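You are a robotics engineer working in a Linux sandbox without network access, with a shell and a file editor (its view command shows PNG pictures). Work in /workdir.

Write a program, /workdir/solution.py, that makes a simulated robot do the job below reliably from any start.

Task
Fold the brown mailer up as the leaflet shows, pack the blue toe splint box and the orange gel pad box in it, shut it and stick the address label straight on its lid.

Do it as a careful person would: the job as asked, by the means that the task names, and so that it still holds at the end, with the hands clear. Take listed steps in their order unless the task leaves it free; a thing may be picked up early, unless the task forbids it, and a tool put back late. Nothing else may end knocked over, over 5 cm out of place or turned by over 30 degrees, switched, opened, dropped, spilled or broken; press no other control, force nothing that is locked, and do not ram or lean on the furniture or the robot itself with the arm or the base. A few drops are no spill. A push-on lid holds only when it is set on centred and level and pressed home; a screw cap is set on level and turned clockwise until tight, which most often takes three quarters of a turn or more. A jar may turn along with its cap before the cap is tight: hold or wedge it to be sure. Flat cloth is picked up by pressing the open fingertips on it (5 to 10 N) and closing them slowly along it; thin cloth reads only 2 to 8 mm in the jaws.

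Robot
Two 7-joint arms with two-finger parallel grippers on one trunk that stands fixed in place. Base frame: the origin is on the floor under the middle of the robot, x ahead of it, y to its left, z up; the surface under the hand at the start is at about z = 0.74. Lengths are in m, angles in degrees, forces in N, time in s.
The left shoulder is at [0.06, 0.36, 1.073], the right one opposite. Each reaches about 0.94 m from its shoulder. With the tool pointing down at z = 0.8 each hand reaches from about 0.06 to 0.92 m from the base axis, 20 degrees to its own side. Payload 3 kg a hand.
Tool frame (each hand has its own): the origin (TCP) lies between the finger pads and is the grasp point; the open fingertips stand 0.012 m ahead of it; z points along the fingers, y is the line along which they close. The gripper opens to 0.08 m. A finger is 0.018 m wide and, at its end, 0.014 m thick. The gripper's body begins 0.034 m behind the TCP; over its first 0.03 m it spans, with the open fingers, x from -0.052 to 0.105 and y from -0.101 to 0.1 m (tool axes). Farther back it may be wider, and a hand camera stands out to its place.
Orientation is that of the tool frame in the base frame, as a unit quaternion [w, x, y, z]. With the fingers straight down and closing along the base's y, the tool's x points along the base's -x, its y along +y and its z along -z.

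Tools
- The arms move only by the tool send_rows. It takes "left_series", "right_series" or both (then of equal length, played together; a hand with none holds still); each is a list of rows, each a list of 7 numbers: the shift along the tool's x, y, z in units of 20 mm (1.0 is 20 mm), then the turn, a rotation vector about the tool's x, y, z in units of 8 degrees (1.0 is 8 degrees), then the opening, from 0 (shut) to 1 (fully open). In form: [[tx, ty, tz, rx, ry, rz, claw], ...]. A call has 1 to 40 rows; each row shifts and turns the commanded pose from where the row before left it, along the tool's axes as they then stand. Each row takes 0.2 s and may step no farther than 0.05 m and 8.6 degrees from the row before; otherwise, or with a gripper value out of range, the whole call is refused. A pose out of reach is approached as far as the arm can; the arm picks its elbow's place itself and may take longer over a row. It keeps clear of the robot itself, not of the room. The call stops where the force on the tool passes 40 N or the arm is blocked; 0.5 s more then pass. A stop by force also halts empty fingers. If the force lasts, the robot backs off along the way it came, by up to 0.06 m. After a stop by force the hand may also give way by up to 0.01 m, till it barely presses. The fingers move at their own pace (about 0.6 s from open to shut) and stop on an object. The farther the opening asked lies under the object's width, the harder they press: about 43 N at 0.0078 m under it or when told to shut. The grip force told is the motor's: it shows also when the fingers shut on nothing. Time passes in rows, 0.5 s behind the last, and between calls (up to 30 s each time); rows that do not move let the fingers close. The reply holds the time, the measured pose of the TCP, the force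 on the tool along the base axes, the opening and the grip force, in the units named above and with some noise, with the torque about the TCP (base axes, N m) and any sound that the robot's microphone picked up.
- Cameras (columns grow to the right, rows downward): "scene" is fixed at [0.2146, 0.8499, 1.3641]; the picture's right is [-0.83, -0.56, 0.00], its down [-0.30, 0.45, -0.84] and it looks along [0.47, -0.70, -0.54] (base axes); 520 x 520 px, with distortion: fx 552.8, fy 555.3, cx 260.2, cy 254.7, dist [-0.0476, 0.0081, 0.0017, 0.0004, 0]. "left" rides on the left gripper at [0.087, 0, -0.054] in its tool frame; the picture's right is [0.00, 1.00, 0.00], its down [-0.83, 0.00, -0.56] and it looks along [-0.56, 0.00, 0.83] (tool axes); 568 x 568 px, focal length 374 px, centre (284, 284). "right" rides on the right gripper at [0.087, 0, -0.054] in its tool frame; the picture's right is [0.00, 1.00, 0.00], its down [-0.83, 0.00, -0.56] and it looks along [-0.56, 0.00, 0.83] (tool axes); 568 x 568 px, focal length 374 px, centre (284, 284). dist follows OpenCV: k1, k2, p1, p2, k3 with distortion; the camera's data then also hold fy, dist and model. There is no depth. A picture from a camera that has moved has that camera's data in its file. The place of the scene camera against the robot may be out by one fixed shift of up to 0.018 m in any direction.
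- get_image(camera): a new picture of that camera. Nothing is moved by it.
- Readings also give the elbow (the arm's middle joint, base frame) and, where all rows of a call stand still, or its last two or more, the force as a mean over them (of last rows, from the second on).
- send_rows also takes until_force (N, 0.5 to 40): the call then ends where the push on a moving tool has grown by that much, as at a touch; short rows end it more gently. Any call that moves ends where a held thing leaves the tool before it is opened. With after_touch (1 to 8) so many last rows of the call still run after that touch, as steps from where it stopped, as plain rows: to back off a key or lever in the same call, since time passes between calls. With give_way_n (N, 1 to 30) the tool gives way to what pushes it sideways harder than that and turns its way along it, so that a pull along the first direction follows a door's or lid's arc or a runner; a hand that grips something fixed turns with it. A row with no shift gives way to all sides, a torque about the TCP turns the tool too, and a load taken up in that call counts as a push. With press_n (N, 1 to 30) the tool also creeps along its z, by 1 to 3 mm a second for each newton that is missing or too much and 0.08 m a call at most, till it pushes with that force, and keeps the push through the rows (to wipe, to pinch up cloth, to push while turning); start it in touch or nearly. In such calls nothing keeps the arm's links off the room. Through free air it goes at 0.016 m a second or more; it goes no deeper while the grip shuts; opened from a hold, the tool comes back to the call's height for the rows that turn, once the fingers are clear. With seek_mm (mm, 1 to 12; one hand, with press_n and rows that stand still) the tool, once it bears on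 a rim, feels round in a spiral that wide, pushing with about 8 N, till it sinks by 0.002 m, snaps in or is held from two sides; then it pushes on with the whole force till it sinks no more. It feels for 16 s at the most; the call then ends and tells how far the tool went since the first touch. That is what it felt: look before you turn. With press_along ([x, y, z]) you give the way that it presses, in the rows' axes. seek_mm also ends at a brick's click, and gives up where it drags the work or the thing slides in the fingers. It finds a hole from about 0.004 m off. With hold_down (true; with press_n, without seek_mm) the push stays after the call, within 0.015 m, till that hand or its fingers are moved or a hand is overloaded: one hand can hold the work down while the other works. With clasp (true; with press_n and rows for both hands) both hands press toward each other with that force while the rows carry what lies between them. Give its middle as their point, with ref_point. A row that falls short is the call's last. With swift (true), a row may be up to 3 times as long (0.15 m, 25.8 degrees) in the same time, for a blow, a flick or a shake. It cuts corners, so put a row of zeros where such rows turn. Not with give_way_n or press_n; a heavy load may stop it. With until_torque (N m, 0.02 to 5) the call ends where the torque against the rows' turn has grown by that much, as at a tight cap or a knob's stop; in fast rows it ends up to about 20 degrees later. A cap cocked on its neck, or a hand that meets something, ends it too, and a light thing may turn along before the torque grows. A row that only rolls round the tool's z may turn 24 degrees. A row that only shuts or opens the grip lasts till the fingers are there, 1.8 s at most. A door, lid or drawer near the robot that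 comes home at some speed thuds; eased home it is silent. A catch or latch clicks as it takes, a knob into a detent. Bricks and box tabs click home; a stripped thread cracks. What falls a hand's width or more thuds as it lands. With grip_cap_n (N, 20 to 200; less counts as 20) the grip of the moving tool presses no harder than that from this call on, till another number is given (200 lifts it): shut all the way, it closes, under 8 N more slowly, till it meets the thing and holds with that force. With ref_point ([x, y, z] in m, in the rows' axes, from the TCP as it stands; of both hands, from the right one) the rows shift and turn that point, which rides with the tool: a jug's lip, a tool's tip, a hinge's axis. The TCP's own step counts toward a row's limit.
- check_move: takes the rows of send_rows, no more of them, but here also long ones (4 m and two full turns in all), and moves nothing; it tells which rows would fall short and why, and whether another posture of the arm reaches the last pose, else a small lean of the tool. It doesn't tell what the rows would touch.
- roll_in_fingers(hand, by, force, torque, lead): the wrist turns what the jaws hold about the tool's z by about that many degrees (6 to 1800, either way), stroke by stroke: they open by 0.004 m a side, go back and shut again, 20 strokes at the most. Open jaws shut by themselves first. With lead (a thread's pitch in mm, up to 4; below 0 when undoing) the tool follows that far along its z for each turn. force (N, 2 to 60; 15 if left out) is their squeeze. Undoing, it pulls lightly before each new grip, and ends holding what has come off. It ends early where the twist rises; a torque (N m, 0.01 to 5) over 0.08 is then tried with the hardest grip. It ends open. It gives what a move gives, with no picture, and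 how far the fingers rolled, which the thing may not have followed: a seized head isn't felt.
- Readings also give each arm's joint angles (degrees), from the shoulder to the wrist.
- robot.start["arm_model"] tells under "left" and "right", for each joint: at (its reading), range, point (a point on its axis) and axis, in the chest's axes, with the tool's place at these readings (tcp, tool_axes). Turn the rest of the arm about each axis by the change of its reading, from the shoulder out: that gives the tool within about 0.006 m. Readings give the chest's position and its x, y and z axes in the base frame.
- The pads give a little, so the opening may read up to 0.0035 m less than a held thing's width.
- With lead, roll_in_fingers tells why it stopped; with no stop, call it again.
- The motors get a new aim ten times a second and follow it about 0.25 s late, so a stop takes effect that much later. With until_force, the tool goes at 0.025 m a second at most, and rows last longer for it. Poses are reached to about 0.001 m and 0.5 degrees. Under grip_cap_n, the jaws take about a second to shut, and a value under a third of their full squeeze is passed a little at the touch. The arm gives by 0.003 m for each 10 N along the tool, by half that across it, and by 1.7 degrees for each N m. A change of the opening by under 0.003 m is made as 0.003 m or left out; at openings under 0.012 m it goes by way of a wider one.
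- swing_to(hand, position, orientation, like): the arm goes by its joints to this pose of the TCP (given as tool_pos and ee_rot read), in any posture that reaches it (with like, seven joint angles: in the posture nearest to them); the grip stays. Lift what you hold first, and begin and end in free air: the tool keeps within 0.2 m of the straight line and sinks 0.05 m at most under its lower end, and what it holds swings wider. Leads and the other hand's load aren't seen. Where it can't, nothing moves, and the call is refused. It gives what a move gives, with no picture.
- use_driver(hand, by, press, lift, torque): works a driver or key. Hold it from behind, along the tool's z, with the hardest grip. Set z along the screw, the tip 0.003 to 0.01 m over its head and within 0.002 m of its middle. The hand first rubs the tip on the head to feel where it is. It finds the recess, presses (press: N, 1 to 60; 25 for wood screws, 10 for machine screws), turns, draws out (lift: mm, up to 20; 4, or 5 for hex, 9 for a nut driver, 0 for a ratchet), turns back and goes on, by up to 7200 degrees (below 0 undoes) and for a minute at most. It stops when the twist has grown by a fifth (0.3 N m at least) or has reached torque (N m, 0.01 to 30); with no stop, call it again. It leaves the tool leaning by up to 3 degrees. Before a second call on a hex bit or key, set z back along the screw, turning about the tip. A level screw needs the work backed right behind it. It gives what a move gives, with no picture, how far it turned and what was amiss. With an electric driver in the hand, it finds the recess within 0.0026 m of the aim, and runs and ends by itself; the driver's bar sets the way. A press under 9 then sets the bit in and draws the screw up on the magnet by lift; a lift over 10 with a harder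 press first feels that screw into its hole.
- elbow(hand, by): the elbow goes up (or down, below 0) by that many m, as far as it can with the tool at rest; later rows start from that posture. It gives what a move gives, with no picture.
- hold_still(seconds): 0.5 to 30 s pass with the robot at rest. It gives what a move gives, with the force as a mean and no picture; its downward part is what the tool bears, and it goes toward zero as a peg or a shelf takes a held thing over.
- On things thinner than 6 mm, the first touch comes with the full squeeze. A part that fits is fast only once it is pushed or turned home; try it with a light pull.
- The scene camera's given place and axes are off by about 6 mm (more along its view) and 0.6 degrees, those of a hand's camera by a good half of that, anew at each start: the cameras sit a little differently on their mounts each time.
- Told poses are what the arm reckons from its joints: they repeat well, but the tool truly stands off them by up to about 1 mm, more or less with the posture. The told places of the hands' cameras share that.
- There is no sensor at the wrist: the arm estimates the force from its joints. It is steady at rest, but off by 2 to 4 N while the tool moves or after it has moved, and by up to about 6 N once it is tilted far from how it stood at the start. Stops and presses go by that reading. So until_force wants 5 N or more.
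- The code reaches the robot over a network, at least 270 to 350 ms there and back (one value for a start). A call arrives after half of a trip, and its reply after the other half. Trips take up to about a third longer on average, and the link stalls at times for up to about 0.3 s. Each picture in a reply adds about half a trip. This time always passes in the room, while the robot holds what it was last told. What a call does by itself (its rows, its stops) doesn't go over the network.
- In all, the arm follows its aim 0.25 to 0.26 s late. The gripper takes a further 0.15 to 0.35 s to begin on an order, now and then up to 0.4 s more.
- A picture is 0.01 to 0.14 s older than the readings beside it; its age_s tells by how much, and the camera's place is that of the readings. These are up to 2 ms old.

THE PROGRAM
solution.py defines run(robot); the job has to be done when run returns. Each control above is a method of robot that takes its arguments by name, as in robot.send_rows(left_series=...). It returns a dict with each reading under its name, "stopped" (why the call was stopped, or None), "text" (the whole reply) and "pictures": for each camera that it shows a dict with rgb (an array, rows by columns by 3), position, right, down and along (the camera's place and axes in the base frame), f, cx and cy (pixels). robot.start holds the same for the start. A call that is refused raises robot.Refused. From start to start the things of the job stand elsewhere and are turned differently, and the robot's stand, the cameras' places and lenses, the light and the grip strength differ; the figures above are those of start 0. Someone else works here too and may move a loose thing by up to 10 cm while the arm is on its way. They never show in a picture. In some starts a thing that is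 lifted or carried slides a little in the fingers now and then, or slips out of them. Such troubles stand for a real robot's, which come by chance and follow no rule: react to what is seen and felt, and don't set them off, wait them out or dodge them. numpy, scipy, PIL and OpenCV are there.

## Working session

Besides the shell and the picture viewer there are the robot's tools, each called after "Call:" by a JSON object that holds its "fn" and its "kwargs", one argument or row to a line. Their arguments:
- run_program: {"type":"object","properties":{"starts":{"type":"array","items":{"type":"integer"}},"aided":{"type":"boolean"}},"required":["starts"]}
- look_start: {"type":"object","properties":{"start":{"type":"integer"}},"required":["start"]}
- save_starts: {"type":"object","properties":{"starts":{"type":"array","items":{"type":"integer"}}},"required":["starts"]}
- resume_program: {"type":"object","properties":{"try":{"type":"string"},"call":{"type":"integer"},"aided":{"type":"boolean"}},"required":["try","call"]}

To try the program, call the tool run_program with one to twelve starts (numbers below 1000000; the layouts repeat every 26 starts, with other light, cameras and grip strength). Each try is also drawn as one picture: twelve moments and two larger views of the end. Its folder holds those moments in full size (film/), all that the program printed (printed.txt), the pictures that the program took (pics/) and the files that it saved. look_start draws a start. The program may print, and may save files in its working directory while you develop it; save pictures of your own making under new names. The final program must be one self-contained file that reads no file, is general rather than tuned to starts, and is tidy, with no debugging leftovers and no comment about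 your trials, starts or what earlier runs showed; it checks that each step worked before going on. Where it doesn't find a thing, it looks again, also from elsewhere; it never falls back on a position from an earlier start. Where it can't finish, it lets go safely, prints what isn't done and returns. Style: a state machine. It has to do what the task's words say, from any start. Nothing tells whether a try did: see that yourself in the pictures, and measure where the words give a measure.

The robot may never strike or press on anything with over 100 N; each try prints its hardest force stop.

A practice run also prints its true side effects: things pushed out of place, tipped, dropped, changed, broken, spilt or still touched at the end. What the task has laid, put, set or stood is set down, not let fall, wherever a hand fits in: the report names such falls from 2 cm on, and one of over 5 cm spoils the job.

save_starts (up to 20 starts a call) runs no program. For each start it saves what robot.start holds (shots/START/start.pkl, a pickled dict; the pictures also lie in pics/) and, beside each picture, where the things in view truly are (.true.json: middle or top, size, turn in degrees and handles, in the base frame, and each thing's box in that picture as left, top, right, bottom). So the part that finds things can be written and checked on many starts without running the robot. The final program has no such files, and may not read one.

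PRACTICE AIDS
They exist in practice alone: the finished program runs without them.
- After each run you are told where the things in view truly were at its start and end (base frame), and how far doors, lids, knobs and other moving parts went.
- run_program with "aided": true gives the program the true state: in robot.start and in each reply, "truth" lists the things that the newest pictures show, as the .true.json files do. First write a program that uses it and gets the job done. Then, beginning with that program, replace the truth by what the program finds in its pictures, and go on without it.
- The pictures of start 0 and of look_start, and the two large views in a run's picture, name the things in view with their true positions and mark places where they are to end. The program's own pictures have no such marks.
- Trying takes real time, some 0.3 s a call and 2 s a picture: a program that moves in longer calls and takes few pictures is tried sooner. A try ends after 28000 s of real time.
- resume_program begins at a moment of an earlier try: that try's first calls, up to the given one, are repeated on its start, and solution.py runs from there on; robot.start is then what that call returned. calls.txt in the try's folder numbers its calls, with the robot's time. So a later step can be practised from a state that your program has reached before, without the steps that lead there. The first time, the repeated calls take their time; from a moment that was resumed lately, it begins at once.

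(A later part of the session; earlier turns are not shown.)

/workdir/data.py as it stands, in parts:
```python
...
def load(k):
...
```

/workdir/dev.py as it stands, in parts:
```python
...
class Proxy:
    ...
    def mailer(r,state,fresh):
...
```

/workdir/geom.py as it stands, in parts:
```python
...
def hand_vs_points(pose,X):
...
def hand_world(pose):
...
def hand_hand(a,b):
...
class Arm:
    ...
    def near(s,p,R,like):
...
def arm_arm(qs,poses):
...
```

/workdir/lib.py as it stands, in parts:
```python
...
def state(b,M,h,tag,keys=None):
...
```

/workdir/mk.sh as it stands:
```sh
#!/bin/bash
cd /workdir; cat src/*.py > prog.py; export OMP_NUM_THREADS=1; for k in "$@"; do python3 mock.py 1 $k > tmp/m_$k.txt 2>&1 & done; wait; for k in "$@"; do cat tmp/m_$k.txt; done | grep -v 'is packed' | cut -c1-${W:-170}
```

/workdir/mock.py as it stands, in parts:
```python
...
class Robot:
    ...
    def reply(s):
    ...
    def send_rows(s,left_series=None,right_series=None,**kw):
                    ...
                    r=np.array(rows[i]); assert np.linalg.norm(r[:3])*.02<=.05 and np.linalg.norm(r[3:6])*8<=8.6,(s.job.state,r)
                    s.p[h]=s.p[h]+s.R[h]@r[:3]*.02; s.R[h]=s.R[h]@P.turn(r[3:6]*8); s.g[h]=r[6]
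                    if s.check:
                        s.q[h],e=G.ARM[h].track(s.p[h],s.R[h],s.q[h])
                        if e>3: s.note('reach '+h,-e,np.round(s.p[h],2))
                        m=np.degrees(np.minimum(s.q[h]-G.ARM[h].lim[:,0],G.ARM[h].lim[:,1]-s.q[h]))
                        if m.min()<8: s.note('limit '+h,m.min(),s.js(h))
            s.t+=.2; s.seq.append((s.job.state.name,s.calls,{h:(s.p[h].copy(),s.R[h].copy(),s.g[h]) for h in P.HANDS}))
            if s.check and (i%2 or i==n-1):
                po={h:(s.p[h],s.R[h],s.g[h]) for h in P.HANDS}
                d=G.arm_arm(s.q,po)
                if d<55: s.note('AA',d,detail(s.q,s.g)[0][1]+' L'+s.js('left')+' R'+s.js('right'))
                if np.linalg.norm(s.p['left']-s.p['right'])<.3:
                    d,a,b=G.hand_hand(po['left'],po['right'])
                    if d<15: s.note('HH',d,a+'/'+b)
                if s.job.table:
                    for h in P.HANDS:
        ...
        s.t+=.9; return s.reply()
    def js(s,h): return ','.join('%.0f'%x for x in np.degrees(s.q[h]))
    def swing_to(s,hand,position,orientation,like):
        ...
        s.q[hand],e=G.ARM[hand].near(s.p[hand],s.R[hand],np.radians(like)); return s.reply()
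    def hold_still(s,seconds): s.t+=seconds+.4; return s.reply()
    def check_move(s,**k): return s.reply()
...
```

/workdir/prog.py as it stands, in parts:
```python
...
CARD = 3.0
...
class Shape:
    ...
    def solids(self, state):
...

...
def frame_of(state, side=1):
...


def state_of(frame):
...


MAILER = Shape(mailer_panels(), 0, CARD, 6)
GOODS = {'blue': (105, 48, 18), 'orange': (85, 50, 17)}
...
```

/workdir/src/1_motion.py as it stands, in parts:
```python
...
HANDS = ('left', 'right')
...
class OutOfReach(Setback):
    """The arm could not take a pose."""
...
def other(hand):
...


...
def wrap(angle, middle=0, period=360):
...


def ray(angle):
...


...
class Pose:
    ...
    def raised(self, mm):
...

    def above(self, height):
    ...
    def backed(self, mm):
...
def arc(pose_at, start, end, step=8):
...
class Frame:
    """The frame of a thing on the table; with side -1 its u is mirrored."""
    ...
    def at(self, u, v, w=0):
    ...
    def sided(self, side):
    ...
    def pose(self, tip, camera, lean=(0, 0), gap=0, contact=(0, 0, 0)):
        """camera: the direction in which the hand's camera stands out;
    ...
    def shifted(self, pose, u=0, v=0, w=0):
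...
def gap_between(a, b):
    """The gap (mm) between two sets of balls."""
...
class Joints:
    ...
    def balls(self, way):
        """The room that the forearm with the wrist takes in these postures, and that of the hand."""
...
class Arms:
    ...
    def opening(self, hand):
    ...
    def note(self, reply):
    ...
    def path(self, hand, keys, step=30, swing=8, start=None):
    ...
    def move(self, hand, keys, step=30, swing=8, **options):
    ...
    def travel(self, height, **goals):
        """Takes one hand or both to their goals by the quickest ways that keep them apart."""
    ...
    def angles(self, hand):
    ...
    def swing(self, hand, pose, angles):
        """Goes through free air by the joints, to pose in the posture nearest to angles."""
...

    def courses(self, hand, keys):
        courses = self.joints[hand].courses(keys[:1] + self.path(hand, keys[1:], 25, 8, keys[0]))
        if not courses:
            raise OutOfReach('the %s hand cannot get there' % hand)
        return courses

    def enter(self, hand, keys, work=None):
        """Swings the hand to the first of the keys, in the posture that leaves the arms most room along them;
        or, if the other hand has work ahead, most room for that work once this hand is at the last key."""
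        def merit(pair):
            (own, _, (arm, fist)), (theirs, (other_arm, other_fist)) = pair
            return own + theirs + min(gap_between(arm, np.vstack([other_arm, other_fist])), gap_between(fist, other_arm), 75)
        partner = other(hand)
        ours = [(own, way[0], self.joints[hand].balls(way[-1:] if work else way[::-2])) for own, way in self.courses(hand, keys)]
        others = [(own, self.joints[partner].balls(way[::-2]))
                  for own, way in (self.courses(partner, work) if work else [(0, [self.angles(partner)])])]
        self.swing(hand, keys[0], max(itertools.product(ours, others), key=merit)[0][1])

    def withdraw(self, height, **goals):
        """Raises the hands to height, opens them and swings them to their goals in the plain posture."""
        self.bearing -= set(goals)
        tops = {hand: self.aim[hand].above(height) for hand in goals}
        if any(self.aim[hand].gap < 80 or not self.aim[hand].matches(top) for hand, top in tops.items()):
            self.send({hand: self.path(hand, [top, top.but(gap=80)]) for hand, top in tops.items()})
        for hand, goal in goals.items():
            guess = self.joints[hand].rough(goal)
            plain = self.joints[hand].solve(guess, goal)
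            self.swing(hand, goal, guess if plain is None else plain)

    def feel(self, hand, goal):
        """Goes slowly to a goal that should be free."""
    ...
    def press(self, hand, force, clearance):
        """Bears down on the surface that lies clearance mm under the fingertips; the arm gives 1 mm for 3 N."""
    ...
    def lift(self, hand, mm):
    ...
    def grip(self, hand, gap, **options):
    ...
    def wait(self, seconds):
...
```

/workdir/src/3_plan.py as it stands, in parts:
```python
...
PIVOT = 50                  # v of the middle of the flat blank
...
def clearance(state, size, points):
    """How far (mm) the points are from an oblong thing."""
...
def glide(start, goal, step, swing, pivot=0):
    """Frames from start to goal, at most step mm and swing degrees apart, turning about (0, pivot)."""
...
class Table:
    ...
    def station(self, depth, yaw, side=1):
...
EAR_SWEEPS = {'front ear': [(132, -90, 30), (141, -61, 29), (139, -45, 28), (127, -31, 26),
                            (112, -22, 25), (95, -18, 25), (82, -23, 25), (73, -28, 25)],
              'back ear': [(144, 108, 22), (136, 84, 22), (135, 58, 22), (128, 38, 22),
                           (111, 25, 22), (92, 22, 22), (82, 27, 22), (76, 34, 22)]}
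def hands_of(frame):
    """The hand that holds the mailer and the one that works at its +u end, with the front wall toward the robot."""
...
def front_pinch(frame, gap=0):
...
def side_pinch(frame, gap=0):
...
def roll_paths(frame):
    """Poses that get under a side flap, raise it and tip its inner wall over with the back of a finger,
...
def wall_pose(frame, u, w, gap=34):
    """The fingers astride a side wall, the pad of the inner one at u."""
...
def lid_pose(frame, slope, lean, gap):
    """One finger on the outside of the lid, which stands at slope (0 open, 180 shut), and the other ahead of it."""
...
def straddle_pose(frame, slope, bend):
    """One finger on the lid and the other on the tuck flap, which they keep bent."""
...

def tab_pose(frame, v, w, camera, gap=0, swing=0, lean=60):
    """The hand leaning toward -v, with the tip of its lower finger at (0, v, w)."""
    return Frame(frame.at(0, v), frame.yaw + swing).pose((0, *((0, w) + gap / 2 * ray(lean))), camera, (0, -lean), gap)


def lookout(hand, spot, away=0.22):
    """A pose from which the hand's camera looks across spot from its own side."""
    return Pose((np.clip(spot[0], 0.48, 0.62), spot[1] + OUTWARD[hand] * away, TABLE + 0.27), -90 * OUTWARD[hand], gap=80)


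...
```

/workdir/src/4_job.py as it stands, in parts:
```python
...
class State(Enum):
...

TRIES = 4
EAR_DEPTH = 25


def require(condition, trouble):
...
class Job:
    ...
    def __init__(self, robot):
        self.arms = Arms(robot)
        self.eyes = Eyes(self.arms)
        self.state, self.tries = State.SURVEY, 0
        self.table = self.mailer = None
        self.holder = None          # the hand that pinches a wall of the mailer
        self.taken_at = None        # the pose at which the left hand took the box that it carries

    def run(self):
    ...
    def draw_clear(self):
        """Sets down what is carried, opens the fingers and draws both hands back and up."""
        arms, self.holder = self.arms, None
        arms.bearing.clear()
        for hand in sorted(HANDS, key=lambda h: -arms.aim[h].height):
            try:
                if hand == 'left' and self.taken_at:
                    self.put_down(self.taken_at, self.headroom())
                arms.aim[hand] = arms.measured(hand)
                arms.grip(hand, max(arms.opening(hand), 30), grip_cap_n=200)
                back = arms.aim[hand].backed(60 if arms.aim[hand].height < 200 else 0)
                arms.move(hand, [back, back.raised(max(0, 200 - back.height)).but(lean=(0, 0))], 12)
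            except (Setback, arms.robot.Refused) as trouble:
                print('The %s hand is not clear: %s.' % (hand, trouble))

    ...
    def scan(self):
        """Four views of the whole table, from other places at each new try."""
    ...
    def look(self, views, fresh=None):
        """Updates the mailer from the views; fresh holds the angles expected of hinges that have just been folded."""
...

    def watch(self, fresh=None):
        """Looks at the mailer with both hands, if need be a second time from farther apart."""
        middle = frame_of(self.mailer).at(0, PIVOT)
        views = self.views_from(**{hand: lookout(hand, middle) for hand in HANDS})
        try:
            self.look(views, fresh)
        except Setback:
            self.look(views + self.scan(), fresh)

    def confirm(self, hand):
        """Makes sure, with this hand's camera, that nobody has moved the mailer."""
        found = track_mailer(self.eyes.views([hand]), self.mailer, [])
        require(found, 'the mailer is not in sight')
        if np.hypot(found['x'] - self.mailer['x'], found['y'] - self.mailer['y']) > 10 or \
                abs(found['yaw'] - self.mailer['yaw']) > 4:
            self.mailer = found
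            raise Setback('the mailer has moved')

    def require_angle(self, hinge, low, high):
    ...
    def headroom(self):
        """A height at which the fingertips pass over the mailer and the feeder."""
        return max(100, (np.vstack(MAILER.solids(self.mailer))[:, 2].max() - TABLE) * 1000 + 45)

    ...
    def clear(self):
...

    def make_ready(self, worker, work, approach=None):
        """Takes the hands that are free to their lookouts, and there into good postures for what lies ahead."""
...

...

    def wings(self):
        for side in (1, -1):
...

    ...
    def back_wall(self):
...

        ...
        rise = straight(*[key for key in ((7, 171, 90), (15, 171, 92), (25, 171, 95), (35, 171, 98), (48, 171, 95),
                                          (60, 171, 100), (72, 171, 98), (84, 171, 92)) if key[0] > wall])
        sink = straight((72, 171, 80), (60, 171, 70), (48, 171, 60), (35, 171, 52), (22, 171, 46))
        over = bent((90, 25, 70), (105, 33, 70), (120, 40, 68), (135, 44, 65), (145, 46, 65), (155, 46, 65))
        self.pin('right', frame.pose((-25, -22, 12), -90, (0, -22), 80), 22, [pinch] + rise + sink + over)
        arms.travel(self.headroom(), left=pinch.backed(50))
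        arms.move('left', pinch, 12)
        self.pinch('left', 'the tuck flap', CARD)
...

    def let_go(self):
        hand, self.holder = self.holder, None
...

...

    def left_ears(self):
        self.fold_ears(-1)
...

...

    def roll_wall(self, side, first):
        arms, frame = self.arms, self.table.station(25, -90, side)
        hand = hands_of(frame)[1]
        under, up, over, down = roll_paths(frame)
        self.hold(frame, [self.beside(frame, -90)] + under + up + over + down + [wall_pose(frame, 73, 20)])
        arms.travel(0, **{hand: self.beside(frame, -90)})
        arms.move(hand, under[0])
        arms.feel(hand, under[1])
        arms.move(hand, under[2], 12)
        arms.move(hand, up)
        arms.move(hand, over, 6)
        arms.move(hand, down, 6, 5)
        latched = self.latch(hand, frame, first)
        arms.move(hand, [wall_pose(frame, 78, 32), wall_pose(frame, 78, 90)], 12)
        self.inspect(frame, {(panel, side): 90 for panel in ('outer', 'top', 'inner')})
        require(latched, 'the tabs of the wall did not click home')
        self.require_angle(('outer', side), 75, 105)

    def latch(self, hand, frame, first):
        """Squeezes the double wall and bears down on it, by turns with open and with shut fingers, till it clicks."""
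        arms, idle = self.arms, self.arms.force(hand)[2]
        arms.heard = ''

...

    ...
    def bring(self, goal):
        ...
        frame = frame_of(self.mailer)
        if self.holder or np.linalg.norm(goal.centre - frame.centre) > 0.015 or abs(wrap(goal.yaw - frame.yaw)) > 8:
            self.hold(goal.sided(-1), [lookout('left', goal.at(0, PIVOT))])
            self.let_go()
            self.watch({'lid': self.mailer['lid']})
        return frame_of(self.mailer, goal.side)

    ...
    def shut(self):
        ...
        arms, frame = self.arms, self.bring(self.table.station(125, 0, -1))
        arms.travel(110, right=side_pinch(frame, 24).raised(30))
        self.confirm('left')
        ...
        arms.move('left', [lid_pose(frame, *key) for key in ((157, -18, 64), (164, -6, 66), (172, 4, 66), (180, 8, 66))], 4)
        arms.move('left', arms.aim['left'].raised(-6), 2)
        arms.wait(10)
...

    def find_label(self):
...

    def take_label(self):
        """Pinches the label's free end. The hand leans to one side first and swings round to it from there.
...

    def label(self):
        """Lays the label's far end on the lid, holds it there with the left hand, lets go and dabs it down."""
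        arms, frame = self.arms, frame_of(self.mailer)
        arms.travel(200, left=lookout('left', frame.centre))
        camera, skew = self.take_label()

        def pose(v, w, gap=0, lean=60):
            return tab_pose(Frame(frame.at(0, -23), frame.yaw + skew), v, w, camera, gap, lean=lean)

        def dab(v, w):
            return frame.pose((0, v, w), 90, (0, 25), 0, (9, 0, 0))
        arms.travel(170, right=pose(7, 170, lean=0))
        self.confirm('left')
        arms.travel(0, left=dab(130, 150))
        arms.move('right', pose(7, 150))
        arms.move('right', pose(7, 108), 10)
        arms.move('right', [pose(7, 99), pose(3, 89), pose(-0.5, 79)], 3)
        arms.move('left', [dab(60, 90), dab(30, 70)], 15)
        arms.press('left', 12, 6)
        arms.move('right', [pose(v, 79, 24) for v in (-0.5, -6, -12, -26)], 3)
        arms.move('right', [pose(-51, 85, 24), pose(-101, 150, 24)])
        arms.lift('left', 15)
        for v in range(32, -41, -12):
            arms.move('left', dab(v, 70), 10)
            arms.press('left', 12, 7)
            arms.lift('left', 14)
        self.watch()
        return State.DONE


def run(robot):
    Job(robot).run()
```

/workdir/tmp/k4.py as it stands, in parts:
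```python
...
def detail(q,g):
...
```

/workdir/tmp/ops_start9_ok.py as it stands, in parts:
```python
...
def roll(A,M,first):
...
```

```bash
cd /workdir && cat > tmp/f1.py <<'E'
import sys; sys.path.insert(0,'/workdir')
from data import load
import numpy as np,pickle
for k in range(13):
    d,t=load(k); print(k,*['%s (%.0f %.0f) %.0f |'%(n[:7],t[n]['centre'][0]*1000,t[n]['centre'][1]*1000,t[n]['yaw']) for n in t if not n.startswith('brown mailer ')])
s=pickle.load(open('shots/0/start.pkl','rb')); print(s['arm_model']['left']['range'],s['arm_model']['right']['range'])
E
python3 tmp/f1.py; sed -n 1,200p geom.py
```

```text
0 brown m (694 113) 80 | blue to (656 538) -137 | orange  (532 385) 79 | address (759 -125) -103 | label f (801 -135) -103 |
1 brown m (643 233) -163 | blue to (581 517) -83 | orange  (679 519) -63 | address (515 -281) -116 | label f (554 -300) -116 |
2 brown m (518 101) -105 | blue to (509 435) -101 | orange  (677 452) 94 | address (557 -299) -86 | label f (600 -297) -86 |
3 brown m (599 -7) -60 | blue to (705 279) 32 | orange  (504 389) -125 | address (747 -354) -60 | label f (785 -333) -60 |
4 brown m (572 -92) -81 | blue to (551 206) -96 | orange  (777 248) 157 | address (650 -421) -107 | label f (691 -434) -107 | leaflet (1036 84) -85 |
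5 brown m (534 105) -126 | blue to (542 380) -178 | orange  (688 383) -164 | address (567 -317) -54 | label f (602 -292) -54 |
6 brown m (719 47) 95 | blue to (546 271) -33 | orange  (773 339) 51 | address (730 -329) -58 | label f (766 -306) -58 |
7 brown m (639 2) -8 | blue to (618 373) 10 | orange  (491 326) 107 | address (516 -268) -118 | label f (555 -288) -118 |
8 brown m (620 112) -167 | blue to (563 429) 107 | orange  (801 289) 56 | address (601 -273) -103 | label f (643 -282) -103 | leaflet (1050 159) -92 |
9 brown m (536 162) -81 | blue to (604 457) 46 | orange  (804 395) 15 | address (719 -194) -58 | label f (755 -172) -58 |
10 brown m (539 107) -85 | blue to (550 437) 19 | orange  (754 361) -117 | address (662 -206) -68 | label f (702 -190) -68 |
11 brown m (574 65) 86 | blue to (658 560) 75 | orange  (675 332) -163 | address (742 -239) -105 | label f (784 -250) -105 |
12 brown m (620 30) -56 | blue to (496 373) 87 | orange  (709 339) 144 | address (692 -341) -65 | label f (731 -323) -65 |
[[-164.0, 164.0], [-99.0, 99.0], [-164.0, 164.0], [6.0, 174.0], [-164.0, 164.0], [-33.0, 179.0], [-209.0, 119.0]] [[-164.0, 164.0], [-99.0, 99.0], [-164.0, 164.0], [6.0, 174.0], [-164.0, 164.0], [-33.0, 179.0], [-209.0, 119.0]]
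"""offline geometry: hand, arm and mailer models (mm for the hand and mailer)"""
import numpy as np, cv2, pickle
from functools import lru_cache
from scipy.spatial.transform import Rotation as Rot
from lib import rot, unit, frame, Mailer
I3=np.eye(3)
@lru_cache(None)
def hand_boxes(gap):
    B=[]
    def box(n,x,y,z,R=I3):
        lo=np.array([x[0],y[0],z[0]],float); hi=np.array([x[1],y[1],z[1]],float); B.append((n,(lo+hi)/2,abs(hi-lo)/2,R))
    for s,n in ((1,'+'),(-1,'-')):
        g=gap/2
        box('pad'+n,(-9,9),(s*g,s*(g+14.5)),(-7,12))
        box('fing'+n,(-10,10),(s*(g+2),s*(g+20)),(-16,-7))
        box('fing'+n,(-10.5,10.5),(s*(g+2),s*(g+26)),(-35,-16))
    box('body',(-21,21),(-102,102),(-104,-34)); box('body',(-26,26),(-60,60),(-104,-40)); box('body',(-32,32),(-32,32),(-112,-80))
    box('block',(-54,-28),(-19,19),(-83,-44))
    B.append(('cam',np.array([95.,0,-66]),np.array([15.,18,13]),rot([0,1,0],-34)))
    B.append(('stalk',np.array([56.,0,-83]),np.array([32.,6,6]),rot([0,1,0],-24)))
    for a in (0,45): B.append(('wrist',np.array([0.,0,-185]),np.array([38.,38,75]),rot([0,0,1],a)))
    box('bump',(-30,30),(0,90),(-152,-112)); box('cable',(-8,8),(-106,0),(-125,-104))
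    return B
@lru_cache(None)
def hand_points(gap):
    P=[];N=[]
    for n,c,h,R in hand_boxes(gap):
        st=4 if n[:3] in('pad','fin') else 9
        g=[np.linspace(-x,x,max(2,int(2*x/st)+1)) for x in h]
        X=np.stack(np.meshgrid(*g),-1).reshape(-1,3); X=X[(np.abs(X)>h-1e-6).any(1)]
        P.append(X@R.T+c); N+=[n]*len(X)
    return np.vstack(P),np.array(N)
def hand_sdf(X,gap):
    D=[]
    for n,c,h,R in hand_boxes(gap):
        q=np.abs((X-c)@R)-h; D.append(np.linalg.norm(np.maximum(q,0),axis=1)+np.minimum(q.max(1),0))
    return np.array(D)
def G(g): return int(round(g*80))
def hand_vs_points(pose,X):
    p,R,g=pose; D=hand_sdf((X-p)@R*1000,G(g)); i=np.unravel_index(D.argmin(),D.shape)
    return D[i],hand_boxes(G(g))[i[0]][0],i[1]
def hand_world(pose):
    p,R,g=pose; P,N=hand_points(G(g)); return p+P@R.T/1000,N
def hand_hand(a,b):
    X,N=hand_world(b); d,n,i=hand_vs_points(a,X); return d,n,N[i]
def hand_table(pose,edge):
    X,N=hand_world(pose); q=np.stack([edge-X[:,0],X[:,2]-0.74],1)*1000
    d=np.linalg.norm(np.maximum(q,0),axis=1)+np.minimum(q.max(1),0); return d.min(),N[d.argmin()]
# ---- mailer: name: parent, hinge point (flat uv), outward direction, polygon (flat uv)
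def mirror(P): return [(-u,v) for u,v in P]
def rect(u0,u1,v0,v1): return [(u0,v0),(u1,v0),(u1,v1),(u0,v1)]
PAN={'base':(None,None,None,rect(-93.2,93.2,-56.5,56.5)),
 'fW':('base',(0,-56.5),(0,-1),rect(-90,90,-116.5,-56.5)),'bW':('base',(0,56.5),(0,1),rect(-90,90,56.5,117.9)),
 'lid':('bW',(0,117.9),(0,1),rect(-82,82,117.9,227)),
 'tuck':('lid',(0,227),(0,1),[(-77.5,227),(77.5,227),(77.5,263),(72,276),(60,281),(-60,281),(-72,276),(-77.5,263)])}
EAR=[(0,2.5),(47,2.5),(51,6),(51,43),(26,57.5),(0,58)]
for s,n in ((1,'R'),(-1,'L')):
    m=lambda P:[(s*u,v) for u,v in P]
    PAN[n+'fE']=('fW',(s*89.9,0),(s,0),m([(89.9+a,-56.5-b) for a,b in EAR]))
    PAN[n+'bE']=('bW',(s*89.9,0),(s,0),m([(89.9+a,56.5+b) for a,b in EAR]))
    PAN[n+'lidwing']=('lid',(s*82,0),(s,0),m([(82+a,117.9+b) for a,b in [(0,2),(10,4),(22,11),(33,22),(44,37),(50,48),(51,84),(0,104)]]))
    PAN[n+'outW']=('base',(s*93.2,0),(s,0),m(rect(93.2,154.3,-57.5,57.5)))
    PAN[n+'Wtop']=(n+'outW',(s*154.3,0),(s,0),m(rect(154.3,161.1,-54,54)))
    PAN[n+'inW']=(n+'Wtop',(s*161.1,0),(s,0),m([(161.1,-54),(220,-51),(220,-40),(222.5,-39),(222.5,-21),(220,-20),(220,20),(222.5,21),(222.5,39),(220,40),(220,51),(161.1,54)]))
def panel_frames(A):
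    T={'base':(I3,np.zeros(3))}
    for n,(par,h,o,P) in PAN.items():
        if par is None: continue
        R=rot([o[1],-o[0],0],A.get(n,0)); h=np.array([*h,1.5]); Rp,tp=T[par]; T[n]=(Rp@R,tp+Rp@(h-R@h))
    return T
def flat2box(A,n,u,v,w=1.5):
    R,t=panel_frames(A)[n]; return R@np.array([u,v,w])+t
@lru_cache(None)
def panel_pts(n):
    P=np.array(PAN[n][3],float); o=[]
    for a,b in zip(P,np.roll(P,-1,0)): o+=list(np.linspace(a,b,int(np.linalg.norm(b-a)/2)+2))
    lo,hi=P.min(0),P.max(0)
    o+=[(u,v) for u in np.arange(lo[0],hi[0],5) for v in np.arange(lo[1],hi[1],5) if cv2.pointPolygonTest(P.astype(np.float32),(float(u),float(v)),False)>0]
    return np.c_[np.array(o),np.full(len(o),1.5)]
def hand_mailer(pose,M,A,lim=6):
    out=[]
    for n,(R,t) in panel_frames(A).items():
        X=M.c+(panel_pts(n)@R.T+t)@M.R.T/1000
        D=hand_sdf((X-pose[0])@pose[1]*1000,G(pose[2])).min(1)-1.45; seen={}
        for (bn,*_),d in zip(hand_boxes(G(pose[2])),D):
            bn=bn.rstrip('+-') if pose[2]<0.05 else bn
            if d<lim: seen[bn]=min(d,seen.get(bn,99))
        out+=['%s/%s%+.0f'%(bn,n,d) for bn,d in seen.items()]
    return out
# ---- arms
AM=pickle.load(open('/workdir/shots/0/start.pkl','rb'))['arm_model']; CH=np.array([0,0,1.073])
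class Arm:
    def __init__(s,h):
        m=AM[h]; s.q0=np.radians(m['at']); s.lim=np.radians(m['range']); s.pt=np.array(m['point'])+CH; s.ax=np.array([unit(a) for a in m['axis']])
        s.tcp=np.array(m['tcp'])+CH; s.R=Rot.from_matrix(np.array(m['tool_axes']).T).as_matrix()
    def fk(s,q):
        R=I3; t=np.zeros(3); P=[];A=[]
        Q=Rot.from_rotvec(s.ax*(q-s.q0)[:,None]).as_matrix()
        for i in range(7):
            P.append(R@s.pt[i]+t); A.append(R@s.ax[i]); t=t+R@(s.pt[i]-Q[i]@s.pt[i]); R=R@Q[i]
        return R@s.tcp+t,R@s.R,np.array(P),np.array(A)
    def ik(s,p,R,q,it=40):
        q=q.copy(); mid=s.lim.mean(1); half=(s.lim[:,1]-s.lim[:,0])/2
        for k in range(it):
            x,Q,P,A=s.fk(q); e=np.r_[p-x,0.3*Rot.from_matrix(R@Q.T).as_rotvec()]
            if np.linalg.norm(e)<2e-4 and k>1: break
            J=np.vstack([np.cross(A,x-P).T,0.3*A.T]); Jp=J.T@np.linalg.inv(J@J.T+2e-4*np.eye(6))
            z=(q-mid)/half; g=-0.3*z**7; g[2]-=0.03*q[2]
            dq=Jp@e+((np.eye(7)-Jp@J)@g if k<it-10 else 0); dq*=min(1,0.3/np.abs(dq).max()); q=np.clip(q+dq,s.lim[:,0],s.lim[:,1])
        return q,np.linalg.norm(e)*1000
    def track(s,p,R,q):
        """the robot's own way: least joint motion, joints held at their ends"""
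        q=q.copy()
        for k in range(25):
            x,Q,P,A=s.fk(q); e=np.r_[p-x,0.3*Rot.from_matrix(R@Q.T).as_rotvec()]
            if np.linalg.norm(e)<2e-4: break
            W=np.ones(7)
            for _ in range(2):
                J=np.vstack([np.cross(A,x-P).T,0.3*A.T])*W; dq=W*(J.T@np.linalg.solve(J@J.T+1e-4*np.eye(6),e)); dq*=min(1,.2/max(1e-9,abs(dq).max()))
                bad=(q+dq<s.lim[:,0])|(q+dq>s.lim[:,1])
                if not bad.any(): break
                W[bad]=0
            q=np.clip(q+dq,s.lim[:,0],s.lim[:,1])
        return q,np.linalg.norm(e)*1000
    def near(s,p,R,like):
        q=np.clip(like,s.lim[:,0],s.lim[:,1])
        for k in range(12):
            q,e=s.track(p,R,q); x,Q,P,A=s.fk(q); J=np.vstack([np.cross(A,x-P).T,0.3*A.T]); n=np.linalg.svd(J)[2][-1]; q=q+n*(n@(like-q))*.6
        return s.track(p,R,q)
    def caps(s,q):
        x,Q,P,A=s.fk(q); w=P[4]; j7=x-Q[:,2]*0.207; e=P[3]
        return [(P[0],e,0.075),(e,e*.35+w*.65,0.075),(e*.35+w*.65,w,0.06),(w-A[5]*0.03,w+A[5]*0.03,0.06),(w,j7,0.052)]
ARM={h:Arm(h) for h in('left','right')}
def caps_pts(c): return np.vstack([np.c_[np.linspace(a,b,8),np.full(8,r)] for a,b,r in c])
def arm_arm(qs,poses):
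    C={h:caps_pts(ARM[h].caps(qs[h])) for h in qs}; a,b=C['left'],C['right']
    d=(np.linalg.norm(a[:,None,:3]-b[None,:,:3],axis=2)-a[:,None,3]-b[None,:,3]).min()*1000
    for h,o in(('left','right'),('right','left')):
        p,R,g=poses[h]; d=min(d,(hand_sdf((C[o][:,:3]-p)@R*1000,G(g)).min(0)-C[o][:,3]*1000).min())
    return d
def arm_table(h,q,edge):
    C=caps_pts(ARM[h].caps(q))[8:]; return (C[:,2]-C[:,3]-0.74).min()*1000
def draw(M,A,poses,edge=0.4,qs=None,view=(-60,25),size=480,span=0.55,centre=(0,20,70),extra=()):
    az,el=np.radians(view); a=-(M.R@np.array([np.cos(el)*np.cos(az),np.cos(el)*np.sin(az),np.sin(el)])); r=unit(np.cross(a,[0,0,1])); d=np.cross(a,r); c=M.P(*centre)
    F=[]
    def quad(P,col,sub=4):
        P=np.array(P)
        if len(P)==4 and sub>1:
            t=np.linspace(0,1,sub+1); g=lambda i,j:(P[0]*(1-t[i])+P[1]*t[i])*(1-t[j])+(P[3]*(1-t[i])+P[2]*t[i])*t[j]
            for i in range(sub):
                for j in range(sub): F.append((np.array([g(i,j),g(i+1,j),g(i+1,j+1),g(i,j+1)]),col,0))
        else: F.append((P,col,1))
    for n,(R,t) in panel_frames(A).items():
        P=np.array(PAN[n][3]); quad(M.c+(np.c_[P,np.full(len(P),1.5)]@R.T+t)@M.R.T/1000,(90,160,210) if n in('base','lid') or 'out' in n else (70,130,190) if n[-1]=='E' or 'wing' in n else (120,185,225))
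    for h,(p,R,g) in poses.items():
        for n,cc,hh,Q in hand_boxes(G(g)):
            for ax in range(3):
                for sg in(-1,1):
                    o=[k for k in range(3) if k!=ax]; X=np.zeros((4,3)); X[:,ax]=sg; X[:,o]=[(-1,-1),(1,-1),(1,1),(-1,1)]
                    quad(p+((X*hh)@Q.T+cc)@R.T/1000,(60,60,60) if n[:3] in('pad','cam','blo','sta') else (230,200,200) if h=='left' else (200,230,200),3 if hh.max()>30 else 1)
    im=np.full((size,size,3),255,np.uint8); pr=lambda P:np.int32(np.c_[(P-c)@r,(P-c)@d]/span*size+size/2)
    cv2.fillPoly(im,[pr(np.array([[edge,-.6,.74],[edge,.7,.74],[1.1,.7,.74],[1.1,-.6,.74]]))],(225,225,225))
    for P,col,ol in sorted(F,key=lambda f:-(f[0].mean(0)@a)):
        n=np.cross(P[1]-P[0],P[2]-P[0]); k=0.6+0.4*abs(unit(n+1e-12)@unit([.3,.5,.8])); cv2.fillPoly(im,[pr(P)],tuple(float(x*k) for x in col))
        if ol: cv2.polylines(im,[pr(P)],True,(0,0,0),1)
    for h,q in (qs or {}).items():
        for p0,p1,rr in ARM[h].caps(q): u=pr(np.array([p0,p1])); cv2.line(im,tuple(map(int,u[0])),tuple(map(int,u[1])),(255,0,0) if h=='left' else (0,160,0),2)
    return im
class Dry:
    """follows key poses offline and reports clearances"""
    def __init__(s,M,edge):
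        s.M=M; s.edge=edge; s.q={h:ARM[h].q0.copy() for h in ARM}; s.pose={h:(*ARM[h].fk(s.q[h])[:2],1) for h in ARM}; s.A={}; s.ims=[]
    def step(s,tag,A=None,pic=None,quiet=False,**poses):
        s.A.update(A or {}); o=[]
        for h,(p,R,g) in poses.items():
            p0,R0,_=s.pose[h]; rv=Rot.from_matrix(R0.T@R).as_rotvec(); n=int(max(np.linalg.norm(p-p0)/0.04,np.linalg.norm(rv)/0.15))+1
            for k in range(1,n+1): s.q[h],e=ARM[h].ik(p0+(p-p0)*k/n,R0@Rot.from_rotvec(rv*k/n).as_matrix(),s.q[h])
            s.pose[h]=(p,R,g)
            if e>1: o.append('%s UNREACHED %.0f'%(h[0],e))
        d,a,b=hand_hand(s.pose['left'],s.pose['right'])
        if d<25: o.append('HH %s/%s %.0f'%(a,b,d))
        d=arm_arm(s.q,s.pose)
        if d<25: o.append('AA %.0f'%d)
        for h in ARM:
            c=hand_mailer(s.pose[h],s.M,s.A); d,n=hand_table(s.pose[h],s.edge)
            if d<6 and not(n[:3]=='pad' and d>1): c.append('%s/table%+.0f'%(n,d))
            if arm_table(h,s.q[h],s.edge)<10: c.append('ARM LOW')
            if c or h in poses: o.append(h[0].upper()+':'+' '.join(c)+(' J'+','.join('%.0f'%x for x in np.degrees(s.q[h])) if h in poses and not quiet else ''))
        print(tag,' | '.join(o))
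        if pic:
            im=draw(s.M,s.A,s.pose,s.edge,s.q,view=pic); cv2.putText(im,str(tag),(3,14),0,0.5,(0,0,255)); s.ims.append(im)
    def save(s,cols=4):
        ims=s.ims+[s.ims[0]*0]*(-len(s.ims)%cols); cv2.imwrite('/workdir/tmp/a.png',np.vstack([np.hstack(ims[i:i+cols]) for i in range(0,len(ims),cols)]))
```

```bash
cd /workdir && cp -r src tmp/src_before && python3 - <<'E'
import re
p='src/4_job.py'; s=open(p).read()
def sub(a,b,n=1):
    global s
    assert s.count(a)>=1,a
    s=s.replace(a,b) if n==0 else s.replace(a,b,n)
def cut(start,end,new):
    global s
    i=s.index(start); j=s.index(end,i); s=s[:i]+new+s[j:]
sub("TRIES = 4\nEAR_DEPTH = 25\n","TRIES = 4\n")
sub("        self.holder = None          # the hand that pinches a wall of the mailer\n","")
sub("        arms, self.holder = self.arms, None\n        arms.bearing.clear()","        arms = self.arms\n        arms.bearing.clear()")
cut("    def watch(self, fresh=None):","    def confirm(",'''    def retire(self, *hands):
        """Takes these hands, or both, to the places from which they watch the mailer."""
        middle = frame_of(self.mailer).at(0, PIVOT)
        self.arms.withdraw(self.headroom(), **{hand: lookout(hand, middle) for hand in hands or HANDS})

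    def watch(self, fresh=None):
        """Looks at the mailer with both hands, if need be a second time from farther apart."""
        self.retire()
        views = self.eyes.views()
        try:
            self.look(views, fresh)
        except Setback:
            self.look(views + self.scan(), fresh)

''')
sub('''        return max(100, (np.vstack''','''        return max(120, (np.vstack''')
cut("    def make_ready(","    def wings(",'''    def approach(self, keys):
        """The keys, led by a pose above the first at which the hand passes over the mailer."""
        return [keys[0].above(self.headroom())] + keys

    def pin(self, hand, pose, force, work):
        """Holds the blank down with one hand, checks its place with the other and takes that to its work."""
        arms, work = self.arms, self.approach(work)
        self.retire()
        arms.enter(hand, self.approach([pose]), work)
        arms.move(hand, [pose.raised(50), pose], 25)
        arms.press(hand, force, 6)
        self.confirm(other(hand))
        arms.enter(other(hand), work)

    def crease(self, hand, hold, pose_at, length, deep, seconds):
        """While the other hand presses at hold, gets under an overhanging flap and bends it to deep,
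        so that it springs back to about upright."""
        arms, outside, last = self.arms, pose_at(-16, length + 12), pose_at(60)
        self.pin(other(hand), hold, 21, [outside] + arc(pose_at, -16, deep, 20) + [last, last.above(self.headroom())])
        arms.move(hand, outside.raised(32))
        arms.feel(hand, outside)
        arms.move(hand, pose_at(-16), 12)
        arms.move(hand, arc(pose_at, -16, deep))
        arms.wait(seconds)
        arms.move(hand, arc(pose_at, deep, 60))
        arms.lift(other(hand), 30)

''')
sub("(60, 171, 100), (72, 171, 98), (84, 171, 92))","(60, 171, 98), (72, 171, 92), (80, 171, 86))")
sub('''frame.pose((-25, -22, 12), -90, (0, -22), 80), 22, [pinch] + rise + sink + over)
        arms.travel(self.headroom(), left=pinch.backed(50))
''','''frame.pose((-25, -22, 12), -90, (0, -25), 80), 22, [pinch.backed(50), pinch] + rise + sink + over)
        arms.move('left', pinch.backed(50))
''')
cut("    def let_go(self):","    def left_ears(",'''    def let_go(self, hand):
        self.arms.grip(hand, 34)
        self.arms.move(hand, self.arms.aim[hand].backed(60), 20)

    def hold(self, goal, work=None):
        """Pinches the front wall with the holding hand of goal and slides the mailer there by it,
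        in a posture that leaves the other hand room for its work."""
        arms, (hand, worker), frame = self.arms, hands_of(goal), frame_of(self.mailer, goal.side)
        slide = [front_pinch(step) for step in glide(frame, Frame(goal.centre, wrap(goal.yaw, frame.yaw)), 15, 6)]
        pinch = frame.shifted(front_pinch(frame, 34), v=-3)
        self.retire()
        arms.enter(hand, self.approach([pinch.backed(45)] + slide), work)
        arms.move(hand, pinch.backed(45))
        self.confirm(worker)
        arms.move(hand, [pinch, front_pinch(frame, 34)], 15)
        self.pinch(hand, 'the front wall', CARD)
        arms.move(hand, slide)
        self.mailer.update(state_of(goal))
        require(arms.opening(hand) > CARD / 2, 'the front wall slipped out of the fingers')

    def fold_ears(self, side):
        arms, frame = self.arms, self.table.station(110, -90, side)
        holder, hand = hands_of(frame)
        ways = {}
        for ear, camera, lean, away in (('front ear', -90, 6, (0, 0, 50)), ('back ear', 180, 44, (50, 0, 30))):
            sweep = [frame.pose(point, camera, (lean, 0)) for point in EAR_SWEEPS[ear]]
            ways[ear] = self.approach([frame.shifted(sweep[0], 40, 0, 20), *sweep, *sweep[6:3:-1],
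                                       frame.shifted(sweep[4], *away), frame.shifted(sweep[4], 90, -20, 70)])
        self.hold(frame, ways['front ear'])
        for way in ways.values():
            arms.enter(hand, way)
            arms.move(hand, way[1])
            arms.move(hand, way[2], 15)
            arms.move(hand, way[3:10], 9)
            arms.wait(5 + 5 * self.tries)
            arms.move(hand, way[10:], 12)
            self.retire(hand)
        self.let_go(holder)
        self.watch({(ear, side): 83 for ear in ways})
        for ear in ways:
            self.require_angle((ear, side), 50, 180)

''')
cut("    def roll_wall(","    def latch(",'''    def roll_wall(self, side, first):
        arms, frame = self.arms, self.table.station(25, -90, side)
        holder, hand = hands_of(frame)
        under, up, over, down = roll_paths(frame)
        out = [wall_pose(frame, 78, 32), wall_pose(frame, 78, 90), wall_pose(frame, 150, 120)]
        way = self.approach(under + up + over + down + [wall_pose(frame, 73, 20)] + out)
        self.hold(frame, way)
        arms.enter(hand, way)
        arms.move(hand, under[0])
        arms.feel(hand, under[1])
        arms.move(hand, under[2], 12)
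        arms.move(hand, up)
        arms.move(hand, over, 6)
        arms.move(hand, down, 6, 5)
        latched = self.latch(hand, frame, first)
        arms.move(hand, out, 12)
        self.let_go(holder)
        self.watch({(panel, side): 90 for panel in ('outer', 'top', 'inner')})
        require(latched, 'the tabs of the wall did not click home')
        self.require_angle(('outer', side), 75, 105)

''')
sub('''        if self.holder or np.linalg.norm(goal.centre - frame.centre) > 0.015 or abs(wrap(goal.yaw - frame.yaw)) > 8:
            self.hold(goal.sided(-1), [lookout('left', goal.at(0, PIVOT))])
            self.let_go()
''','''        if np.linalg.norm(goal.centre - frame.centre) > 0.015 or abs(wrap(goal.yaw - frame.yaw)) > 8:
            self.hold(goal.sided(-1))
            self.let_go('right')
''')
cut("        arms.travel(110, right=side_pinch","        arms.move('left', arms.aim['left'].raised(-6), 2)",'''        pinch, behind = side_pinch(frame, 24), straddle_pose(frame, 27, 44)
        come = self.approach([frame.shifted(behind, v=130), frame.shifted(behind, v=40)])
        bend = [straddle_pose(frame, *key) for key in (
            (27, 44), (42, 52), (58, 57), (72, 62), (84, 72), (90, 88), (92, 104), (94, 126))]
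        lower = [straddle_pose(frame, *key) for key in (
            (110, 126), (124, 126), (136, 126), (146, 124), (152, 122), (156, 118))]
        close = [lid_pose(frame, *key) for key in ((157, -18, 64), (164, -6, 66), (172, 4, 66), (180, 8, 66))]
        self.retire()
        arms.enter('right', self.approach([pinch.backed(70), pinch]), come + bend)
        arms.move('right', [pinch.backed(70), pinch.backed(40)])
        self.confirm('left')
        arms.move('right', pinch, 12)
        self.pinch('right', 'the side wall', 9)
        arms.enter('left', come + bend + lower + close, upto=len(come + bend))
        arms.move('left', come)
        arms.move('left', bend, 8)
        arms.wait(5 + 5 * self.tries)
        arms.grip('right', 20)
        arms.move('right', [pinch.backed(30), pinch.backed(110)], 25)
        arms.withdraw(0, right=lookout('right', frame.centre, 0.28))
        arms.move('left', lower, 5)
        arms.move('left', close, 4)
''')
cut("    def take_label(","def run(robot)",'''    def label(self):
        """Pinches the label's free end, lays its far end on the lid, holds that with the left hand,
        lets go and dabs the label down."""
        arms, frame = self.arms, frame_of(self.mailer)
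        label = self.find_label()

        def way(skew, camera):
            take, lay = (partial(tab_pose, Frame(thing.at(0, v), thing.yaw + skew), camera)
                         for thing, v in ((label, -28), (frame, -23)))
            return ([take(-42, 170, 30), take(-32, 70, 30), take(-5, 65, 30)],
                    [take(0, 84), take(-2, 95), take(-12, 120), take(-42, 190), lay(7, 190)],
                    [lay(7, 108), lay(7, 99), lay(3, 89), lay(-0.5, 79)],
                    [lay(v, w, 24) for v, w in ((-0.5, 79), (-6, 79), (-12, 79), (-26, 79), (-51, 85), (-101, 150))])

        def merit(choice):
            courses = arms.courses('right', sum(way(*choice), []))
            return max([own for own, _ in courses], default=-np.inf) - abs(choice[0]) / 5

        def dab(v, w):
            return frame.pose((0, v, w), 90, (0, 25), 0, (9, 0, 0))
        reach, carry, lower, leave = way(*max(itertools.product((0, 15, -15, 30, -30), (0, 180)), key=merit))
        arms.enter('right', reach + carry + lower + leave)
        arms.move('right', reach[:2], 20)
        arms.feel('right', reach[2])
        arms.move('right', carry[:1] * 4 + carry[1:3], 4)
        arms.move('right', carry[3:])
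        require(arms.opening('right') > 0.15, 'the label is not in the fingers')
        self.confirm('left')
        arms.enter('left', [dab(130, 150), dab(60, 90), dab(30, 70)])
        arms.move('right', lower[0], 12)
        arms.move('right', lower[1:], 3)
        arms.move('left', [dab(60, 90), dab(30, 70)], 15)
        arms.press('left', 12, 6)
        arms.move('right', leave[:4], 3)
        arms.move('right', leave[4:])
        arms.lift('left', 15)
        for v in range(32, -41, -12):
            arms.move('left', dab(v, 70), 10)
            arms.press('left', 12, 7)
            arms.lift('left', 14)
        self.watch()
        return State.DONE


''')
open(p,'w').write(s)

p='src/3_plan.py'; s=open(p).read()
cut("def tab_pose(","def lookout(",'''def tab_pose(frame, camera, v, w, gap=0):
    """The hand leaning far toward -v, with the tip of its lower finger at (0, v, w)."""
    return frame.pose((0, *((v, w) + gap / 2 * ray(60))), camera, (0, -60), gap)


''')
open(p,'w').write(s)

p='src/1_motion.py'; s=open(p).read()
cut("    def courses(self, hand, keys):","    def withdraw(",'''    def courses(self, hand, keys):
        return self.joints[hand].courses(keys[:1] + self.path(hand, keys[1:], 25, 8, keys[0]))

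    def enter(self, hand, keys, work=None, upto=None):
        """Swings the hand to the first of the keys, in the posture that leaves the arms most room along them (or
        upto so many); or, if the other hand has work ahead, most room for that once this hand is at the last key."""
        def merit(pair):
            (own, _, (arm, fist)), (theirs, (other_arm, other_fist)) = pair
            room = min(gap_between(arm, np.vstack([other_arm, other_fist])), gap_between(fist, other_arm))
            return own + theirs + min(room, 75)
        partner, shared = other(hand), 1 + len(self.path(hand, keys[1:upto], 25, 8, keys[0]))
        ours = [(own, way[0], self.joints[hand].balls(way[-1:] if work else way[:shared][::-2]))
                for own, way in self.courses(hand, keys)]
        others = [(own, self.joints[partner].balls(way[::-2]))
                  for own, way in (self.courses(partner, work) if work else [(0, [self.angles(partner)])])]
        if not (ours and others):
            raise OutOfReach('the work is out of reach')
        self.swing(hand, keys[0], max(itertools.product(ours, others), key=merit)[0][1])

''')
open(p,'w').write(s)

# mock: joint-linear swings with clearance checks
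p='mock.py'; s=open(p).read()
cut("            if s.check and (i%2 or i==n-1):","        s.t+=.9",'''            if s.check and (i%2 or i==n-1): s.clear(S)
''')
cut("    def js(s,h)","    def hold_still",'''    def clear(s,S,tag=''):
        po={h:(s.p[h],s.R[h],s.g[h]) for h in P.HANDS}
        d=G.arm_arm(s.q,po)
        if d<55: s.note(tag+'AA',d,detail(s.q,s.g)[0][1]+' L'+s.js('left')+' R'+s.js('right'))
        if np.linalg.norm(s.p['left']-s.p['right'])<.3:
            d,a,b=G.hand_hand(po['left'],po['right'])
            if d<15: s.note(tag+'HH',d,a+'/'+b)
        if s.job.table:
            for h in P.HANDS:
                if S.get(h) and s.p[h][2]<1.0:
                    X,N=G.hand_world(po[h]); X=X[::3]; N=N[::3]
                    if tag and (X[:,2].min()-.74)*1000<90: s.note(tag+h+' low',(X[:,2].min()-.74)*1000,N[X[:,2].argmin()])
                    for name,st in s.job.table.things.items():
                        size=P.GOODS.get(name,P.FEEDER_SIZE)
                        if name!='feeder' and (s.job.taken_at or s.job.state.name in('SHUT','LABEL') or s.job.state.name[:4] in('PACK','CLEA')): continue
                        d=np.maximum(P.clearance(st,size,X),(X[:,2]-.74)*1000-size[2])
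                        if d.min()<(30 if tag else 12): s.note(tag+h+' '+name,d.min(),N[d.argmin()])
                    if s.job.mailer.get('back') and not s.sliding():
                        pts=np.vstack([np.linspace(a,b,8) for sol,nm in zip(P.MAILER.solids(s.job.mailer),P.MAILER.panels) if nm in('lid','tuck') or nm[0]=='wing' for a,b in zip(sol,np.roll(sol,1,0))])
                        d,nm,_=G.hand_vs_points(po[h],pts)
                        if d<(30 if tag else 8) and (tag or not(h=='left' and s.job.state.name in('BACK_WALL','SHUT','LABEL'))): s.note(tag+h+' lid',d,nm)
    def sliding(s):
        f=sys._getframe()
        while f:
            if f.f_code.co_name=='move' and f.f_back.f_code.co_name=='hold' and f.f_locals['keys'] is f.f_back.f_locals['slide']: return True
            f=f.f_back
    def js(s,h): return ','.join('%.0f'%x for x in np.degrees(s.q[h]))
    def swing_to(s,hand,position,orientation,like):
        p=np.array(position); R=P.Rotation.from_quat(np.roll(orientation,-1)).as_matrix(); s.t+=3.5; q0=s.q[hand]
        q,e=G.ARM[hand].near(p,R,np.radians(like)); s.sw.append('%s%s%.0f'%(s.job.state.name[:2],hand[0],like[2]))
        if e>3: s.note('swing reach '+hand,-e,np.round(p,2))
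        for k in np.linspace(0,1,12)[1:-1]:
            s.q[hand]=q0+(q-q0)*k; s.p[hand],s.R[hand]=G.ARM[hand].fk(s.q[hand])[:2]
            if s.check: s.clear({hand:1},'sw ')
        s.q[hand],s.p[hand],s.R[hand]=q,p,R; return s.reply()
''')
open(p,'w').write(s)
E
time ./mk.sh 9 10
```

```text
9 lane 0.10 t 924 pics 57 {'blue': '11,8'} l124>(51 52)+0 c55 r29 0.3s | l124>(155 0)+171 c68 r0 0.0s | l124>(155 0)+71 c83 r0 0.0s | l124>(32 0)-90 c83 r0 0.0s
     WIl0 WIr-0 WIr16 WIl21 WIl0 WIr-0 WIl21 WIr-14 WIl0 WIr-0 TUl0 TUr-0 TUr19 TUl44 TUl0 TUr-0 BAr33 BAl10 BAl0 BAr-0 FRl97 FRr-8 FRl0 FRr-0 LEr5 LEl29 LEl0 LEl2 LEl0 L
     WINGS limit left 7 -3,-6,21,167,69,28,-137 94
     WINGS AA 51 r.wrist/l6 L17,26,8,145,-22,10,-44 R63,28,-13,130,60,35,-92 144
     FRONT_WALL left lid 5 block 326
     FRONT_WALL sw AA 22 r.pad-/w L-107,-39,145,130,53,27,83 R50,-11,-6,151,34,29,-76 331
     FRONT_WALL AA -19 Lw/Rw L-107,-39,145,130,53,27,83 R59,28,-6,132,121,30,-151 342
     FRONT_WALL HH 10 cam/body 341
     FRONT_WALL limit left 4 -69,-5,99,135,8,44,115 376
     LEFT_EARS HH 10 body/block 409
     RIGHT_EARS HH 10 block/body 482
     RIGHT_EARS right feeder -7 body 503
     RIGHT_WALL sw left low 15 pad+ 595
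     RIGHT_WALL limit right 6 49,-21,-18,168,53,17,-5 549
     RIGHT_WALL limit left 5 -99,44,101,169,-57,25,-33 590
     LEFT_WALL sw left low 1 pad+ 613
     LEFT_WALL limit left 5 -134,65,99,169,-50,49,33 613
     PACK_BLUE left lid 5 fing+ 709
     PACK_ORANGE left lid 6 fing+ 742
     LABEL right lid 4 pad- 883
10 lane 0.14 t 934 pics 59 {'blue': '15,82', 'orange': '-9,98'} l124>(155 0)+175 c31 r0 0.0s | l124>(155 0)+75 c60 r0 0.0s | l124>(32 0)-90 c61 r0 0.0s
     WIl0 WIr-0 WIr7 WIl50 WIl0 WIr-0 WIl23 WIr-16 WIl0 WIr-0 TUl0 TUr-0 TUr10 TUl45 TUl0 TUr-0 BAr28 BAl-5 BAl0 BAr-0 FRl11 FRr2 FRl0 FRr-0 LEr19 LEl-3 LEl0 LEl5 LEl0 LE
     WINGS AA 51 r.wrist/l6 L7,28,11,140,-23,13,-50 R63,35,-16,118,56,41,-88 159
     FRONT_WALL limit left 0 15,20,9,132,-6,28,119 339
     FRONT_WALL left lid 5 block 341
     FRONT_WALL AA 26 Lw/Rw L19,33,4,129,-7,18,119 R38,35,14,120,110,20,-147 356
     FRONT_WALL HH 10 cam/body 355
     LEFT_EARS HH 10 body/block 424
     RIGHT_EARS HH 10 block/body 497
     RIGHT_EARS right feeder -9 block 518
     RIGHT_WALL sw left low 88 pad+ 609
     PACK_BLUE left lid 5 fing+ 723
     PACK_ORANGE left lid 6 fing+ 752
     SHUT reach right -5 [0.66 0.08 0.97] 780
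     LABEL right lid 3 pad- 894
real	0m20.140s
user	0m39.813s
sys	0m0.105s
```

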